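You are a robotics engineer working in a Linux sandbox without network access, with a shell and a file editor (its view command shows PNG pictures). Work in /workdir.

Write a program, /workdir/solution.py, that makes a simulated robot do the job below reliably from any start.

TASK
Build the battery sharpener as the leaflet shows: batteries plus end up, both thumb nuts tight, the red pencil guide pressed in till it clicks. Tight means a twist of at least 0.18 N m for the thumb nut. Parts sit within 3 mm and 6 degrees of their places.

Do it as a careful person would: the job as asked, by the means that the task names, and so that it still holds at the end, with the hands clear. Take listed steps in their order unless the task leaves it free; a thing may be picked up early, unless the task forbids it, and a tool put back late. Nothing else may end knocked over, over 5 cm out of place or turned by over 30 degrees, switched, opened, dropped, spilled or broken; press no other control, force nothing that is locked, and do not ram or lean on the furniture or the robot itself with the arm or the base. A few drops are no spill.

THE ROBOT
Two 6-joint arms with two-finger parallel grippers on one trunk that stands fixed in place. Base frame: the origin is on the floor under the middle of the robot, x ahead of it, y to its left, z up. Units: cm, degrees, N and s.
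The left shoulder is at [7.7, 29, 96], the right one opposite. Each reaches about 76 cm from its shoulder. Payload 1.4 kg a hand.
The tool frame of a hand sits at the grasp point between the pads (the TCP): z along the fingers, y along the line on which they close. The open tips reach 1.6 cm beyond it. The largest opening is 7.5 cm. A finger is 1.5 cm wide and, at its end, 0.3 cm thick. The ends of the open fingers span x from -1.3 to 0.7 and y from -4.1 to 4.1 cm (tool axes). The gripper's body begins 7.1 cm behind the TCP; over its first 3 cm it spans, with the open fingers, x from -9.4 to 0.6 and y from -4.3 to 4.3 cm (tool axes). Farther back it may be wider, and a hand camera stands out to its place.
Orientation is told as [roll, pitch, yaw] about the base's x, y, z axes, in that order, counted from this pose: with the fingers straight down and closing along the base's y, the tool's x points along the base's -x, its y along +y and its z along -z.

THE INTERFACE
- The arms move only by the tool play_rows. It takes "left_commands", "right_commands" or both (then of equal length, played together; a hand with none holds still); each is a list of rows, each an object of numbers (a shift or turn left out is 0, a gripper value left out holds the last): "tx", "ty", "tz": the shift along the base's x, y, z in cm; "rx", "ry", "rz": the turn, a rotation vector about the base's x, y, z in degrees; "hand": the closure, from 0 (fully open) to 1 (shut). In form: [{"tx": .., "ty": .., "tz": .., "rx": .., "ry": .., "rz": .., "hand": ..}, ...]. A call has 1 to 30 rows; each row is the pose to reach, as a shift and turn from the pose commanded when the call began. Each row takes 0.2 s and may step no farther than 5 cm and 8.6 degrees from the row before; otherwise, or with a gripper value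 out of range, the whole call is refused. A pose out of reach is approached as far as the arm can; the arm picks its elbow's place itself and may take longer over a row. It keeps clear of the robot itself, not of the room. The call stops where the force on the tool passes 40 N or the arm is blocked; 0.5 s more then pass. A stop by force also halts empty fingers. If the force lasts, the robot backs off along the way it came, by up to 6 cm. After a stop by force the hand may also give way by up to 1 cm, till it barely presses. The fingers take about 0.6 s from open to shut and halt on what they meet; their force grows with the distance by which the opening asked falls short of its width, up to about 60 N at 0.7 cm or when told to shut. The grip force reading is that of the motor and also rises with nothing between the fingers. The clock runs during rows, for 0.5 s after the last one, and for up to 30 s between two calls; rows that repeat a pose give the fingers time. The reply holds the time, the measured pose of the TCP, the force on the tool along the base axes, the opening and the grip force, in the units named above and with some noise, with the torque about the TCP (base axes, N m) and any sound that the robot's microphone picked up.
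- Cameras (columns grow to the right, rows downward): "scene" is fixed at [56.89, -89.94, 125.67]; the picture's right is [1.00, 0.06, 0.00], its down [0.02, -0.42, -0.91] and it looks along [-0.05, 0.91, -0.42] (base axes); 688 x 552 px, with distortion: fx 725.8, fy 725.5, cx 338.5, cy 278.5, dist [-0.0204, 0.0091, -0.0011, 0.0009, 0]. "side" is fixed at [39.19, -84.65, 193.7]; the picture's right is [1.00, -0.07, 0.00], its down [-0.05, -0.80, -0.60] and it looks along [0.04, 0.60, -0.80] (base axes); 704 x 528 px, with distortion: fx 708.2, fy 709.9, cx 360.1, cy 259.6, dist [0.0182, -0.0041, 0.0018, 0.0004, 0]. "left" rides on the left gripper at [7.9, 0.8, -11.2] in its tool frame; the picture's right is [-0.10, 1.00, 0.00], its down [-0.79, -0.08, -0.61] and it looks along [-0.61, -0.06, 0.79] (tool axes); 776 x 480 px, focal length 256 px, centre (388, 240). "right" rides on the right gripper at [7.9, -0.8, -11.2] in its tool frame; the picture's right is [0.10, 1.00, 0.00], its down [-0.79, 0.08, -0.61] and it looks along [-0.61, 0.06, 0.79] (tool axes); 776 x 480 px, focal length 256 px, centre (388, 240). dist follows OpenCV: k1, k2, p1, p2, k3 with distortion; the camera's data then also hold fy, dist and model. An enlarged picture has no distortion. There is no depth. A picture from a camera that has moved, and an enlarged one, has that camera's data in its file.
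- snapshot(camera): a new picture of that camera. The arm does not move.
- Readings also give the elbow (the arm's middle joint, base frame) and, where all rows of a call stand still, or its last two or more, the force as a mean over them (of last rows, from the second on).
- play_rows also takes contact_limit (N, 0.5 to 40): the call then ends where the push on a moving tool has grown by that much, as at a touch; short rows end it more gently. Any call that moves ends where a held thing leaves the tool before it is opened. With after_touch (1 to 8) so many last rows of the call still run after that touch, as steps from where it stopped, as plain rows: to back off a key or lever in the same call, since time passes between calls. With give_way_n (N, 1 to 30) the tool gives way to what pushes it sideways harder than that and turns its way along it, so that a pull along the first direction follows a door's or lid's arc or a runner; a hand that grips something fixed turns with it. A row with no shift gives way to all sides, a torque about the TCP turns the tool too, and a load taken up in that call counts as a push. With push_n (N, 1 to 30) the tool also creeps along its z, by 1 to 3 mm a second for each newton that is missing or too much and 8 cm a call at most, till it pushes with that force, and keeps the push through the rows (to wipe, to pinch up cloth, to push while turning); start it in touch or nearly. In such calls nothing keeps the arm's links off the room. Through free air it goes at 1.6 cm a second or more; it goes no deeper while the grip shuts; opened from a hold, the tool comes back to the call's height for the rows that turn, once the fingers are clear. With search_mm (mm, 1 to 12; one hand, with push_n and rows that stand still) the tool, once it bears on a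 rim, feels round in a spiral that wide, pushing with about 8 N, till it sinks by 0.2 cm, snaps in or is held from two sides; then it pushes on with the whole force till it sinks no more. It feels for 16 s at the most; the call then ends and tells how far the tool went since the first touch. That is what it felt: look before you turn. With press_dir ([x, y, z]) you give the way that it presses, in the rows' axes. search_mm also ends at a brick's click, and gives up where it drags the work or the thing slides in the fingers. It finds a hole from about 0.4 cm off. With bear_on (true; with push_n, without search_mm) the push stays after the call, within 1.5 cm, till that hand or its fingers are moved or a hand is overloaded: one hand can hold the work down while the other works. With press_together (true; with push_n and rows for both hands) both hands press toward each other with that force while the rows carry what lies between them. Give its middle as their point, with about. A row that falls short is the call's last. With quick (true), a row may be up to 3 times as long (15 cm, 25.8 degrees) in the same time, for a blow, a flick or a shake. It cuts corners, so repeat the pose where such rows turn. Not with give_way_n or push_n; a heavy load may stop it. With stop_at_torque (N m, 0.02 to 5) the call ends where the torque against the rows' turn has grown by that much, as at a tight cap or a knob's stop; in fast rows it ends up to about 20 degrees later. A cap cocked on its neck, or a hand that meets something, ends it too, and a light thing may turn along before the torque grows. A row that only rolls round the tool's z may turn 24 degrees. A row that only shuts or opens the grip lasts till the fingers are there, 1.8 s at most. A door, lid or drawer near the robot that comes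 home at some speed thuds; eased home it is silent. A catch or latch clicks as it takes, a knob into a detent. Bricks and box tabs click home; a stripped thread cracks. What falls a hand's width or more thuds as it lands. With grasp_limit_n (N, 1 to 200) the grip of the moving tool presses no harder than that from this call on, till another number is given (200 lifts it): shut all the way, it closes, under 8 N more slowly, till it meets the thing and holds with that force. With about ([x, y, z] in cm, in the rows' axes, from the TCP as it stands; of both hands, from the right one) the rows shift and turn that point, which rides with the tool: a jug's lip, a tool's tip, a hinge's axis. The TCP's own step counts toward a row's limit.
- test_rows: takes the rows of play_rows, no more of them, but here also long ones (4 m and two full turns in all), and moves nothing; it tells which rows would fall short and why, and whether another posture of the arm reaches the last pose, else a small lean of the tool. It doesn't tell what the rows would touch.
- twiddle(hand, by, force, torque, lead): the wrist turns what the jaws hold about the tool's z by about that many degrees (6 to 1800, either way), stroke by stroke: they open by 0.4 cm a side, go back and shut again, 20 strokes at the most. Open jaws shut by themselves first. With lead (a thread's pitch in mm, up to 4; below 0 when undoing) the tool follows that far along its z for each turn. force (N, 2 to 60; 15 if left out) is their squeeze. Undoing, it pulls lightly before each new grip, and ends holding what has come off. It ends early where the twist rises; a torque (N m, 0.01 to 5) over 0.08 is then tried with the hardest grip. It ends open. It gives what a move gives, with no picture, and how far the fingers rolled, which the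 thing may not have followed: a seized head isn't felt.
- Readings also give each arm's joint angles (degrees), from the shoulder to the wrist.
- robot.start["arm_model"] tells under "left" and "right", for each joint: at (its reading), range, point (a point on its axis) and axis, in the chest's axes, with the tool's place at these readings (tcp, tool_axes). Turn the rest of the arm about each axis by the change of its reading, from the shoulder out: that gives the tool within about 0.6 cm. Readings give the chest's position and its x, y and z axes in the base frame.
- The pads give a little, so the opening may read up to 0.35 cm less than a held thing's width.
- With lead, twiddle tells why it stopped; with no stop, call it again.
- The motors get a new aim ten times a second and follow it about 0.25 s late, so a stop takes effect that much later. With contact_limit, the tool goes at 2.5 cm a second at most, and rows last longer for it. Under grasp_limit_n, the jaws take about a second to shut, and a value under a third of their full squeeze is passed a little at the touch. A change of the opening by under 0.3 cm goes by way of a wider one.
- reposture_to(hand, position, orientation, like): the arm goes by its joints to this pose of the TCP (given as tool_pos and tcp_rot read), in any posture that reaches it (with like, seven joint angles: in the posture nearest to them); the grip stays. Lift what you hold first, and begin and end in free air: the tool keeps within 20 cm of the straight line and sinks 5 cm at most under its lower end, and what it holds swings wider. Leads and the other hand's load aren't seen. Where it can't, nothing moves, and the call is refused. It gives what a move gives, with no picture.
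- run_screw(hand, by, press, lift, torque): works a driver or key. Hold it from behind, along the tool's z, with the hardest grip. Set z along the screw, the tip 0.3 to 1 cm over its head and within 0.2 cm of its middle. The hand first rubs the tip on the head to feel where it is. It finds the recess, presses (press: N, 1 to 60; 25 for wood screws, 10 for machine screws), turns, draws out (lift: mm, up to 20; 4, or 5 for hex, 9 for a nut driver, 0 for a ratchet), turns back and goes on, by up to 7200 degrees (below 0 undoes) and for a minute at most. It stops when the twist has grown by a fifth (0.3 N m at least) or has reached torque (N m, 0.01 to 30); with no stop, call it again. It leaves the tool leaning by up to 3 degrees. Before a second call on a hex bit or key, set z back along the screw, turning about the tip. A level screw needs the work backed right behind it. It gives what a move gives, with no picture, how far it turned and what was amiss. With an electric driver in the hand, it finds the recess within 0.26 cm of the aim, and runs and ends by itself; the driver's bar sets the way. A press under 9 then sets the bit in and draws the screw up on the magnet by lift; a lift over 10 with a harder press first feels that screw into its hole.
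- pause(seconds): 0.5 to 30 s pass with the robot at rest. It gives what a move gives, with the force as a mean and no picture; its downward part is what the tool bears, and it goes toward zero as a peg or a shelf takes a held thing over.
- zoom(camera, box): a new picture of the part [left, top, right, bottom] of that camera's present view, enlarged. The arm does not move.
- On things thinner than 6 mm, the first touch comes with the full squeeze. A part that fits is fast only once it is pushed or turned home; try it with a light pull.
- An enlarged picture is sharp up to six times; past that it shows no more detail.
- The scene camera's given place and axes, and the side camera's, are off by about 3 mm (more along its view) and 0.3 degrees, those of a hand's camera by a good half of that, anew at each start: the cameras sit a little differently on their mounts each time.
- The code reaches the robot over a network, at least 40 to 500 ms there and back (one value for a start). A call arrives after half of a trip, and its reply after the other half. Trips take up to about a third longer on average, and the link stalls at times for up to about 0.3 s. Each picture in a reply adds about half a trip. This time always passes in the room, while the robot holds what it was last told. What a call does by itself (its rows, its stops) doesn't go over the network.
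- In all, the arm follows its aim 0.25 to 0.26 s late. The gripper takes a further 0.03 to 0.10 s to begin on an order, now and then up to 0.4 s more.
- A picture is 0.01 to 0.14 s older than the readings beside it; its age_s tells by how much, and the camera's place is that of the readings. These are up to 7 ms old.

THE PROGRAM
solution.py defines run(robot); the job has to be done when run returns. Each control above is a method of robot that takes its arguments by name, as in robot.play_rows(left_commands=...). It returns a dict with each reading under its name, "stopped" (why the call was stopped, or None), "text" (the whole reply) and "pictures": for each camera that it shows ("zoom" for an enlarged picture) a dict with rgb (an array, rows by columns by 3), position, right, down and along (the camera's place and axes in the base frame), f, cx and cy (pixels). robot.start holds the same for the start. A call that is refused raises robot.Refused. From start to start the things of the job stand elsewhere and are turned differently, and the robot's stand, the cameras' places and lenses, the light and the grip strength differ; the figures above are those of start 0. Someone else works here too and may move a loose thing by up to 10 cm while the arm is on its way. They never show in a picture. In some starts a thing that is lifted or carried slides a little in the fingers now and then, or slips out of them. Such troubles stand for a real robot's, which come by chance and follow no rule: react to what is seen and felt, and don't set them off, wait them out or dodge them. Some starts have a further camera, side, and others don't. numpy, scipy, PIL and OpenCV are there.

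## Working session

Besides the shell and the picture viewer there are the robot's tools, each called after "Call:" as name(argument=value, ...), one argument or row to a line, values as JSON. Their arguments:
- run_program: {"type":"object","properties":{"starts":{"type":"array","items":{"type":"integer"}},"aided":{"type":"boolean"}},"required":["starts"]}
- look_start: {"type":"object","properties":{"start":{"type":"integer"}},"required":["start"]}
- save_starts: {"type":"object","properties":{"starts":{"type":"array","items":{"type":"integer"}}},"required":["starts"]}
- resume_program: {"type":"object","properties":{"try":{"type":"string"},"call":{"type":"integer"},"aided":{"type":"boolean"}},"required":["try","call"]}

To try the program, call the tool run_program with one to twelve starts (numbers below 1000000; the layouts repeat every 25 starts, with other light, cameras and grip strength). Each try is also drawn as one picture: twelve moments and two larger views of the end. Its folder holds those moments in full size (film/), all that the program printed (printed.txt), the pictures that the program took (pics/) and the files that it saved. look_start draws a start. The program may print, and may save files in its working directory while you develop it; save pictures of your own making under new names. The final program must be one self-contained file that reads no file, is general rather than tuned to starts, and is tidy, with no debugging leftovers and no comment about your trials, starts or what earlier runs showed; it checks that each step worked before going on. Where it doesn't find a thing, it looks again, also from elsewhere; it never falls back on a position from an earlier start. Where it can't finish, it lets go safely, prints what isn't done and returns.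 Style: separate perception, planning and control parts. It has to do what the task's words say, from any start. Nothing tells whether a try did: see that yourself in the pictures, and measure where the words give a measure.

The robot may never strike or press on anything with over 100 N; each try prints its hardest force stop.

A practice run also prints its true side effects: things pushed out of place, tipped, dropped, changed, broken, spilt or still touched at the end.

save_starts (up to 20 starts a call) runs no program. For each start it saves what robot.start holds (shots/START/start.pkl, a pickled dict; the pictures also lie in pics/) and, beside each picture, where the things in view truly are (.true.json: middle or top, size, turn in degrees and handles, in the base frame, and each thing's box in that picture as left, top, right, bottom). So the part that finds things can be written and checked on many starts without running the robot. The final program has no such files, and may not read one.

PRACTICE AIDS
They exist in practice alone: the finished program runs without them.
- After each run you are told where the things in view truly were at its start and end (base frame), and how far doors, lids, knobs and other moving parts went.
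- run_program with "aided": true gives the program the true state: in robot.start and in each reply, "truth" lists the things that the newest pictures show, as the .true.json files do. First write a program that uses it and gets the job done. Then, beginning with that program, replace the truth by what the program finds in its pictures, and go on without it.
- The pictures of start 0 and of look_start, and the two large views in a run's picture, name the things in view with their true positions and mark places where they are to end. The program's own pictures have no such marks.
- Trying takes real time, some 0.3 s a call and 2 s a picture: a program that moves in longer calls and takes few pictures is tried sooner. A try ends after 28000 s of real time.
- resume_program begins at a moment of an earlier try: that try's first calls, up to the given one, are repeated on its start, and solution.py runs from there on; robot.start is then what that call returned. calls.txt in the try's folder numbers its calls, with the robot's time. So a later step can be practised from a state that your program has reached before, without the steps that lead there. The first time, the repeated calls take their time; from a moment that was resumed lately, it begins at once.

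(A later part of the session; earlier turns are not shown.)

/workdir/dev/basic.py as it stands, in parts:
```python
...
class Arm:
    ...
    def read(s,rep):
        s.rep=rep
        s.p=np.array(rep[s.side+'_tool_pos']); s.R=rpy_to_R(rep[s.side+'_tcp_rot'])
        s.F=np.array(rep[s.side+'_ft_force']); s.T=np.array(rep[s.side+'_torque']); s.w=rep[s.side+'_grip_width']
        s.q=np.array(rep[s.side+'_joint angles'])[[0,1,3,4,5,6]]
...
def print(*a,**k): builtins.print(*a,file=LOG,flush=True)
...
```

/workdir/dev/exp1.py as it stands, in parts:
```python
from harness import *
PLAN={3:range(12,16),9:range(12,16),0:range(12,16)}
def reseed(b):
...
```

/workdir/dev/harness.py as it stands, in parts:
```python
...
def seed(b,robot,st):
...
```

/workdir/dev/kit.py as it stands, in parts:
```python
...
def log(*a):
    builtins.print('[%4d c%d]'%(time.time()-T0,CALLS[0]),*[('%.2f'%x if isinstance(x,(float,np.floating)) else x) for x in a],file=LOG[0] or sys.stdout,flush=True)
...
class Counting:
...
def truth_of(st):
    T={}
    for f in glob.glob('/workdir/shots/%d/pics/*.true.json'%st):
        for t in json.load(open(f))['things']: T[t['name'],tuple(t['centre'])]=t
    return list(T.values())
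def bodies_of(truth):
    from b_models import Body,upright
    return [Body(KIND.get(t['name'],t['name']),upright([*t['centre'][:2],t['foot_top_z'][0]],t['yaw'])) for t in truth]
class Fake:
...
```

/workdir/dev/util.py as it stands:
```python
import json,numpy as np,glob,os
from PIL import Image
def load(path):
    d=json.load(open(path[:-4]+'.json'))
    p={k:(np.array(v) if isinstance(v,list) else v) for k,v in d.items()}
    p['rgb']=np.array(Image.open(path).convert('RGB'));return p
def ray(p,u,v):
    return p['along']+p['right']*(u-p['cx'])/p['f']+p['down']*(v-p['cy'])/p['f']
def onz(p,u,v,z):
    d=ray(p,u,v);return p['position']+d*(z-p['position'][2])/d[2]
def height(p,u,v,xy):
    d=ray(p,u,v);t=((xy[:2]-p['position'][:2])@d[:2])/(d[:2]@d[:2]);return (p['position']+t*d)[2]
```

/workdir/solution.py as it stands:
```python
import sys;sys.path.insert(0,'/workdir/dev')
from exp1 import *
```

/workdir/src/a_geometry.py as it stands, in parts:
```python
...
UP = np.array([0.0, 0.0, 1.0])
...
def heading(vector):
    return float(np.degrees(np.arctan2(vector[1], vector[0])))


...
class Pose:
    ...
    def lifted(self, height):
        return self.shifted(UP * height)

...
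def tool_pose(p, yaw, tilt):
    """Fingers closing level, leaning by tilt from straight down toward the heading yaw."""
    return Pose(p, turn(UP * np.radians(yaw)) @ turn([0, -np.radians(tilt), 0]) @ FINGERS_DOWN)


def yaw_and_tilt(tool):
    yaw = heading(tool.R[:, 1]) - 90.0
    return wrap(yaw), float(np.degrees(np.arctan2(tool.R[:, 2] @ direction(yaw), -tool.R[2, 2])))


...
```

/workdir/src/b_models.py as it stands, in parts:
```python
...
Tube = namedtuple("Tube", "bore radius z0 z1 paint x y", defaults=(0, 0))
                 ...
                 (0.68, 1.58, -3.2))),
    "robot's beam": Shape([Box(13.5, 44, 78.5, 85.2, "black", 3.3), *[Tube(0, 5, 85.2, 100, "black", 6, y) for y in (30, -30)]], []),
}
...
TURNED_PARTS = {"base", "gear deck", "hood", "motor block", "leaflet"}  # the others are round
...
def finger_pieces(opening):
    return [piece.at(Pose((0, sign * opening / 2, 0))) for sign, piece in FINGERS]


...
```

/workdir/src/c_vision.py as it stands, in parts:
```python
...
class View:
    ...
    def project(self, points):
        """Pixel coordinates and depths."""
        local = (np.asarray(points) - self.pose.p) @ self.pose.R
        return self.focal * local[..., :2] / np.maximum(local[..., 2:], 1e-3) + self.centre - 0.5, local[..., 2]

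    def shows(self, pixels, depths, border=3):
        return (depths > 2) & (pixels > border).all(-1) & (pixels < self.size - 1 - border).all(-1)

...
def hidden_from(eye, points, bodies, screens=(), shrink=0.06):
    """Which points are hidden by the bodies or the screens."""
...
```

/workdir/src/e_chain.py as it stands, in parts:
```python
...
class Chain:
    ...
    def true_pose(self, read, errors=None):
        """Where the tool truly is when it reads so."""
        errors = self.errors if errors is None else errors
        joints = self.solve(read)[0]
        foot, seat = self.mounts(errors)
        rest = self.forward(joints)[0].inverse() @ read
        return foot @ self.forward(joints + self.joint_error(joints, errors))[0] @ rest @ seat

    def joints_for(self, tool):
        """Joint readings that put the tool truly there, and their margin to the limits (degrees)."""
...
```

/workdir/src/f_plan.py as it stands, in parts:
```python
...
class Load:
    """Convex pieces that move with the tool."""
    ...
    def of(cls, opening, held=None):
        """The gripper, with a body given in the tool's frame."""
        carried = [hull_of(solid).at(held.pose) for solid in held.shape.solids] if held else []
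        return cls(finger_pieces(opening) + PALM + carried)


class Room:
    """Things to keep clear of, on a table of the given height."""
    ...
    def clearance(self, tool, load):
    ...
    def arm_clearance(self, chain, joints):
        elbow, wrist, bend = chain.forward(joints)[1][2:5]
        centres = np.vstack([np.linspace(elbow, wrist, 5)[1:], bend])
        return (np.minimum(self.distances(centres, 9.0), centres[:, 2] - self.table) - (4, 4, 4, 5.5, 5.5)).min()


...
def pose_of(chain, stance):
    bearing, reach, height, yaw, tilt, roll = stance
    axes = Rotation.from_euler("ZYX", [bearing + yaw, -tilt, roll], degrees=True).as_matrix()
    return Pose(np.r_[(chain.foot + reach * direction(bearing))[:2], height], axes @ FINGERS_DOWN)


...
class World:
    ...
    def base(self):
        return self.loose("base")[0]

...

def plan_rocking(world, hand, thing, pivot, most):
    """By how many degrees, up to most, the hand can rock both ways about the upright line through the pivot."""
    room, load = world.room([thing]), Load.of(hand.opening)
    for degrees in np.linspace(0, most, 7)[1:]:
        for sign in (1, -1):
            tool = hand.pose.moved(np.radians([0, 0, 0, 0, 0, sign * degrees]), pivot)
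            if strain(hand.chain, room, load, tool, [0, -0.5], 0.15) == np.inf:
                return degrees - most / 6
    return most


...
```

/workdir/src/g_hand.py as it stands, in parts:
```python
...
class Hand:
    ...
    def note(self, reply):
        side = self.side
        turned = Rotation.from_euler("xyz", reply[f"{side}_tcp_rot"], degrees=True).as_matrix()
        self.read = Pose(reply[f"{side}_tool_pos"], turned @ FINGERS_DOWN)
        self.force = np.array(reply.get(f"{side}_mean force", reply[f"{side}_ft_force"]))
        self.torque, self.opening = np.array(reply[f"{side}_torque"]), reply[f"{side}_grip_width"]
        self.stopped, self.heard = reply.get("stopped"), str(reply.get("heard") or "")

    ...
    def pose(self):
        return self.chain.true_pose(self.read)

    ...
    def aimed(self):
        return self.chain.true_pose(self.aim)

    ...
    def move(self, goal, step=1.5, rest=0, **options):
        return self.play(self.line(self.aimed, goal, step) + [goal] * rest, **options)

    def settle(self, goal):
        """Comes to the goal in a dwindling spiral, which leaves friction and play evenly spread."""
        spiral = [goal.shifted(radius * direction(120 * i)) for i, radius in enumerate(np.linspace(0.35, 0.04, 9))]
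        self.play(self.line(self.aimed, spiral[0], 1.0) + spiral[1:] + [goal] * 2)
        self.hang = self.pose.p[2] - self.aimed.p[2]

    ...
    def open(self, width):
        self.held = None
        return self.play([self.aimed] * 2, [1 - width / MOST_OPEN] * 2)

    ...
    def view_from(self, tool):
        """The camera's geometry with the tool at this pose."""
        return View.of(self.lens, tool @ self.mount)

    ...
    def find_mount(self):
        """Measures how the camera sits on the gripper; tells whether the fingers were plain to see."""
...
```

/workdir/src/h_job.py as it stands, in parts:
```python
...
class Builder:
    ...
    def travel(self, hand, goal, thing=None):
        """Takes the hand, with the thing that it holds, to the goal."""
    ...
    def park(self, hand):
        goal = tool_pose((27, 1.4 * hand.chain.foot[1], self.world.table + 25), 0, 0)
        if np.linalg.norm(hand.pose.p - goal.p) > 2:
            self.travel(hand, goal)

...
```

```bash
cd /workdir; python3 - <<'E'
p='src/f_plan.py';s=open(p).read()
s=s.replace('''def plan_rocking(''','''def plan_views(world, hand, count, heights, taken):
    """Tool poses at these heights over the table that show many things, in postures unlike each other and those taken."""
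    chain, room, load = hand.chain, world.room(), Load.of(hand.opening)
    marks = np.array([thing.pose(UP) for thing in world.things if thing.kind != "leaflet"])
    middle, postures = heading(world.base.pose.p - chain.foot), {}
    for stance in np.random.default_rng(0).uniform((middle - 60, 24, world.table + heights[0], -55, -10, 0),
                                                   (middle + 60, 60, world.table + heights[1], 55, 60, 0), (700, 6)):
        tool = pose_of(chain, stance)
        joints, margin = chain.joints_for(tool)
        if margin < 12 or tool.p[1] / chain.foot[1] < -0.3 or np.linalg.norm((marks - tool.p)[:, :2], axis=1).min() > 14:
            continue
        view = hand.view_from(tool)
        shown = view.shows(*view.project(marks), 30) & (np.linalg.norm(marks - view.pose.p, axis=1) < heights[1] + 25)
        screens = [piece.at(tool, 0.5).faces for piece in finger_pieces(hand.opening) + PALM[:2]]
        if shown.sum() >= 5 and (shown & ~hidden_from(view.pose.p, marks, [], screens)).sum() >= 5:
            if room.clearance(tool.lifted(-1), load) >= Room.FAR and room.arm_clearance(chain, joints) > 2:
                postures[tool] = joints * (1, 1, 1, 1, 1, 0.3)
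    taken, chosen = [chain.joints_for(tool)[0] * (1, 1, 1, 1, 1, 0.3) for tool in taken], []
    for _ in range(min(count, len(postures))):
        chosen.append(max(postures, key=lambda tool: np.linalg.norm(taken - postures[tool], axis=1).min()))
        taken.append(postures[chosen[-1]])
    return sorted(chosen, key=lambda tool: -tool.p[1] / chain.foot[1])


def plan_rocking(''')
open(p,'w').write(s)
p='src/h_job.py';s=open(p).read()
s=s.replace("goal = tool_pose((27, 1.4 * hand.chain.foot[1], self.world.table + 25), 0, 0)","goal = tool_pose((29, 1.3 * hand.chain.foot[1], self.world.table + 31), -0.5 * hand.chain.foot[1], 20)")
open(p,'w').write(s)
E
cat > /tmp/t.py <<'E'
import sys;sys.path[:0]=['/workdir/dev']
from harness import *
for st in (0,1,5,10):
    b=Builder(Fake(st));w=b.world;w.things=bodies_of(truth_of(st))
    for h in b.hands:
        goal = tool_pose((29, 1.3 * h.chain.foot[1], w.table + 31), -0.5 * h.chain.foot[1], 20)
        t=time.time();hi=plan_views(w,h,2,(30,34),[goal]);lo=plan_views(w,h,5,(7,18),[goal]+hi)
        print(st,h.side,'park margin',round(h.chain.joints_for(goal)[1]),'%.1fs'%(time.time()-t))
        print('   ',*[np.round(np.r_[v.p,yaw_and_tilt(v)]).astype(int) for v in hi+lo])
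E
python3 /tmp/t.py
```

```text
0 left park margin 11 0.9s
    [ 54   9 105 -51  41] [ 40   0 104   6  38] [ 36  22  85 -69  54] [31 17 86 22 -7] [ 33   2  86 -65  43] [ 46  -1  87 -83  41] [ 42  -7  89 -26  44]
0 right park margin 11 1.0s
    [ 57 -33 104  29  36] [ 14   4 104  48  28] [ 60 -27  86   9  44] [23 -5 90 36 43] [34 -2 91 92 28] [30  1 88 75 59] [42  2 85 -9 57]
1 left park margin 11 1.0s
    [ 45   5 106 -45  30] [ 11  -2 108 -36  33] [ 59  36  83 -48  59] [ 49  28  90 -18  40] [47 24 85 34 51] [ 38   7  81 -69  56] [ 24  -3  89 -81  27]
1 right park margin 11 1.1s
    [ 47 -10 104  74  38] [ 42   1 105   7  39] [ 32 -16  87  79   7] [ 41 -11  84  52  50] [23 -9 89  9 38] [58 -7 89 43 40] [22 -2 91 12 16]
5 left park margin 11 0.9s
    [ 50  12 105 -57  39] [ 42   3 104  11  38] [ 57  45  83 -38  59] [43 39 87 20 31] [ 38  33  85 -45  58] [44 18 88  4 59] [ 49  -2  81 -33  39]
5 right park margin 11 1.1s
    [ 34 -20 105 -18  41] [ 45  -3 105   0  39] [ 51 -47  90  34  14] [ 39 -39  91  33  57] [ 47 -34  86  -6  55] [ 40 -14  87 -27  56] [43  3 87 90 47]
10 left park margin 11 0.9s
    [ 25   9 105 -41  41] [ 29  -9 104 -12  38] [ 49  21  83 -45  58] [ 53   9  85 -72  38] [42  5 85 -9 56] [ 52   1  90 -54  22] [ 34  -2  84 -13  20]
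10 right park margin 11 1.1s
    [ 51 -25 104  54  38] [ 21  -2 104  39  31] [ 31 -44  88 -60  45] [ 45 -31  87 -44  18] [ 40 -12  86  -7  47] [44 -8 85 56 56] [ 54  -7  83 -21  22]
```

```bash
cd /workdir; python3 - <<'E'
import sys;sys.path[:0]=['dev']
from util import *
p=load('shots/1/pics/000_side.png');print(onz(p,398,62,85.2),onz(p,389,58,85.2),onz(p,409,60,85.2))
p='src/f_plan.py';s=open(p).read()
s=s.replace('''    marks = np.array([thing.pose(UP) for thing in world.things if thing.kind != "leaflet"])
''','''    things = [thing for thing in world.things if thing.kind != "leaflet"]
    marks, worth = np.array([t.pose(UP) for t in things]), np.array([3 if t.kind in TURNED_PARTS else 1 for t in things])
''')
s=s.replace("(middle + 60, 60, world.table + heights[1], 55, 60, 0)","(middle + 60, 60, world.table + heights[1], 55, 40, 0)")
s=s.replace("if margin < 12 or tool.p[1] / chain.foot[1] < -0.3 or np.linalg","if margin < 10 or tool.p[0] < 24 or tool.p[1] / chain.foot[1] < -0.3 or np.linalg")
s=s.replace("if shown.sum() >= 5 and (shown & ~hidden_from(view.pose.p, marks, [], screens)).sum() >= 5:","if worth @ shown >= 5 and worth @ (shown & ~hidden_from(view.pose.p, marks, [], screens)) >= 5:")
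s=s.replace("view.shows(*view.project(marks), 30)","view.shows(*view.project(marks), 45)")
open(p,'w').write(s)
p='src/b_models.py';s=open(p).read()
s=s.replace('''*[Tube(0, 5, 85.2, 100, "black", 6, y) for y in (30, -30)]], []),''','''Tube(0, 3, 85.2, 150, "black"),
                           *[Tube(0, 5, 85.2, 100, "black", 6, y) for y in (30, -30)]], []),''')
open(p,'w').write(s)
E
python3 /tmp/t.py | head -8
cat > dev/exp3.py <<'E'
"""Collects survey pictures (uncalibrated), then optionally runs steps with stored calibration."""
from harness import *
import exp1
def run(robot):
    LOG[0]=open('log.txt','a');st=int(os.getcwd().split('start')[-1].split('_')[0]);robot=Counting(robot)
    b=Builder(robot);w=b.world;w.things=bodies_of(truth_of(st));D=[]
    base=w.base.pose
    def snap(cam,h=None):
        r=robot.snapshot(camera=cam)
        for x in b.hands: x.note(r)
        D.append(dict(cam=cam,pic=r['pictures'][cam],read={x.side:x.read for x in b.hands},opening={x.side:x.opening for x in b.hands},truth=r['truth']))
    for h in b.hands:
        h.move(h.aimed.lifted(103-h.aimed.p[2]),step=3)
        b.park(h);h.find_mount()
    for cam in ('scene','side'):
        if cam in robot.start['pictures']: snap(cam)
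    for h in b.hands: snap(h.side)
    for heights,n in (((30,34),2),((9,18),5)):
        for h in b.hands:
            taken=[h.chain.true_pose(d['read'][h.side]) for d in D if d['cam']==h.side]
            try:
                for tool in plan_views(w,h,n,heights,taken):
                    b.travel(h,tool);h.settle(tool);snap(h.side)
                b.park(h)
            except Setback as e: log('SETBACK',e);b.park(h)
    pickle.dump(dict(shots=D,mount={h.side:(h.mount,h.told_mount) for h in b.hands}),open('survey.pkl','wb'))
    if st in exp1.PLAN: exp1.run(robot._r)
E
printf "import sys;sys.path.insert(0,'/workdir/dev')\nfrom exp3 import *\n" > solution.py; grep -n "Builder(robot)" dev/exp1.py
```

```text
[-4.79457016 -0.50194199 85.2       ] [-5.94110151 -2.83723117 85.2       ] [-5.88177021  2.09821013 85.2       ]
0 left park margin 11 1.4s
    [ 25  15 104 -19  25] [ 34  -6 106 -17  33] [ 30  37  88 -28  34] [37 30 84 11  8] [42 29 91 -7 -6] [ 33  17  85 -49  38] [ 34  -6  86 -17  33]
0 right park margin 11 1.2s
    [ 56 -34 106   8  33] [ 29   1 105   0  35] [ 51 -26  82 -22  27] [ 30 -11  86 -14  26] [28 -4 84 80 40] [51 -1 91 16 29] [25  3 91 93 20]
1 left park margin 11 1.2s
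    [ 57  27 104 -31  36] [ 30  -9 106 -23  33] [ 50  30  83 -33  39] [60 22 83 14 31] [40 15 92 29 24] [36 13 84  0 40] [ 24  -2  92 -95  28]
1 right park margin 11 1.2s
    [ 50 -18 106  50  33] [ 24   4 106  28  36] [ 33 -33  89  33  35] [ 38 -21  91 -39   0] [ 40 -12  87  49  35] [ 38 -11  87 -21  37] [33  7 81 54  7]
17:    b=Builder(robot);seed(b,robot,st)
```

```bash
cd /workdir; python3 - <<'E'
p='src/b_models.py';s=open(p).read()
s=s.replace('Tube(0, 3, 85.2, 150, "black"),','Tube(0, 3, 85.2, 150, "black", -5),')
open(p,'w').write(s)
p='dev/exp1.py';s=open(p).read()
s=s.replace("    b=Builder(robot);seed(b,robot,st)\n","    work(Builder(robot),robot,st)\ndef work(b,robot,st):\n    seed(b,robot,st)\n")
s=s.replace("PLAN={3:range(12,16),9:range(12,16),0:range(12,16)}","PLAN={3:range(12,16),9:range(12,16)}")
open(p,'w').write(s)
p='dev/exp3.py';s=open(p).read()
s=s.replace("        h.move(h.aimed.lifted(103-h.aimed.p[2]),step=3)\n","").replace("exp1.run(robot._r)","exp1.work(b,robot,st)")
open(p,'w').write(s)
E
```

```text
(no output)
```

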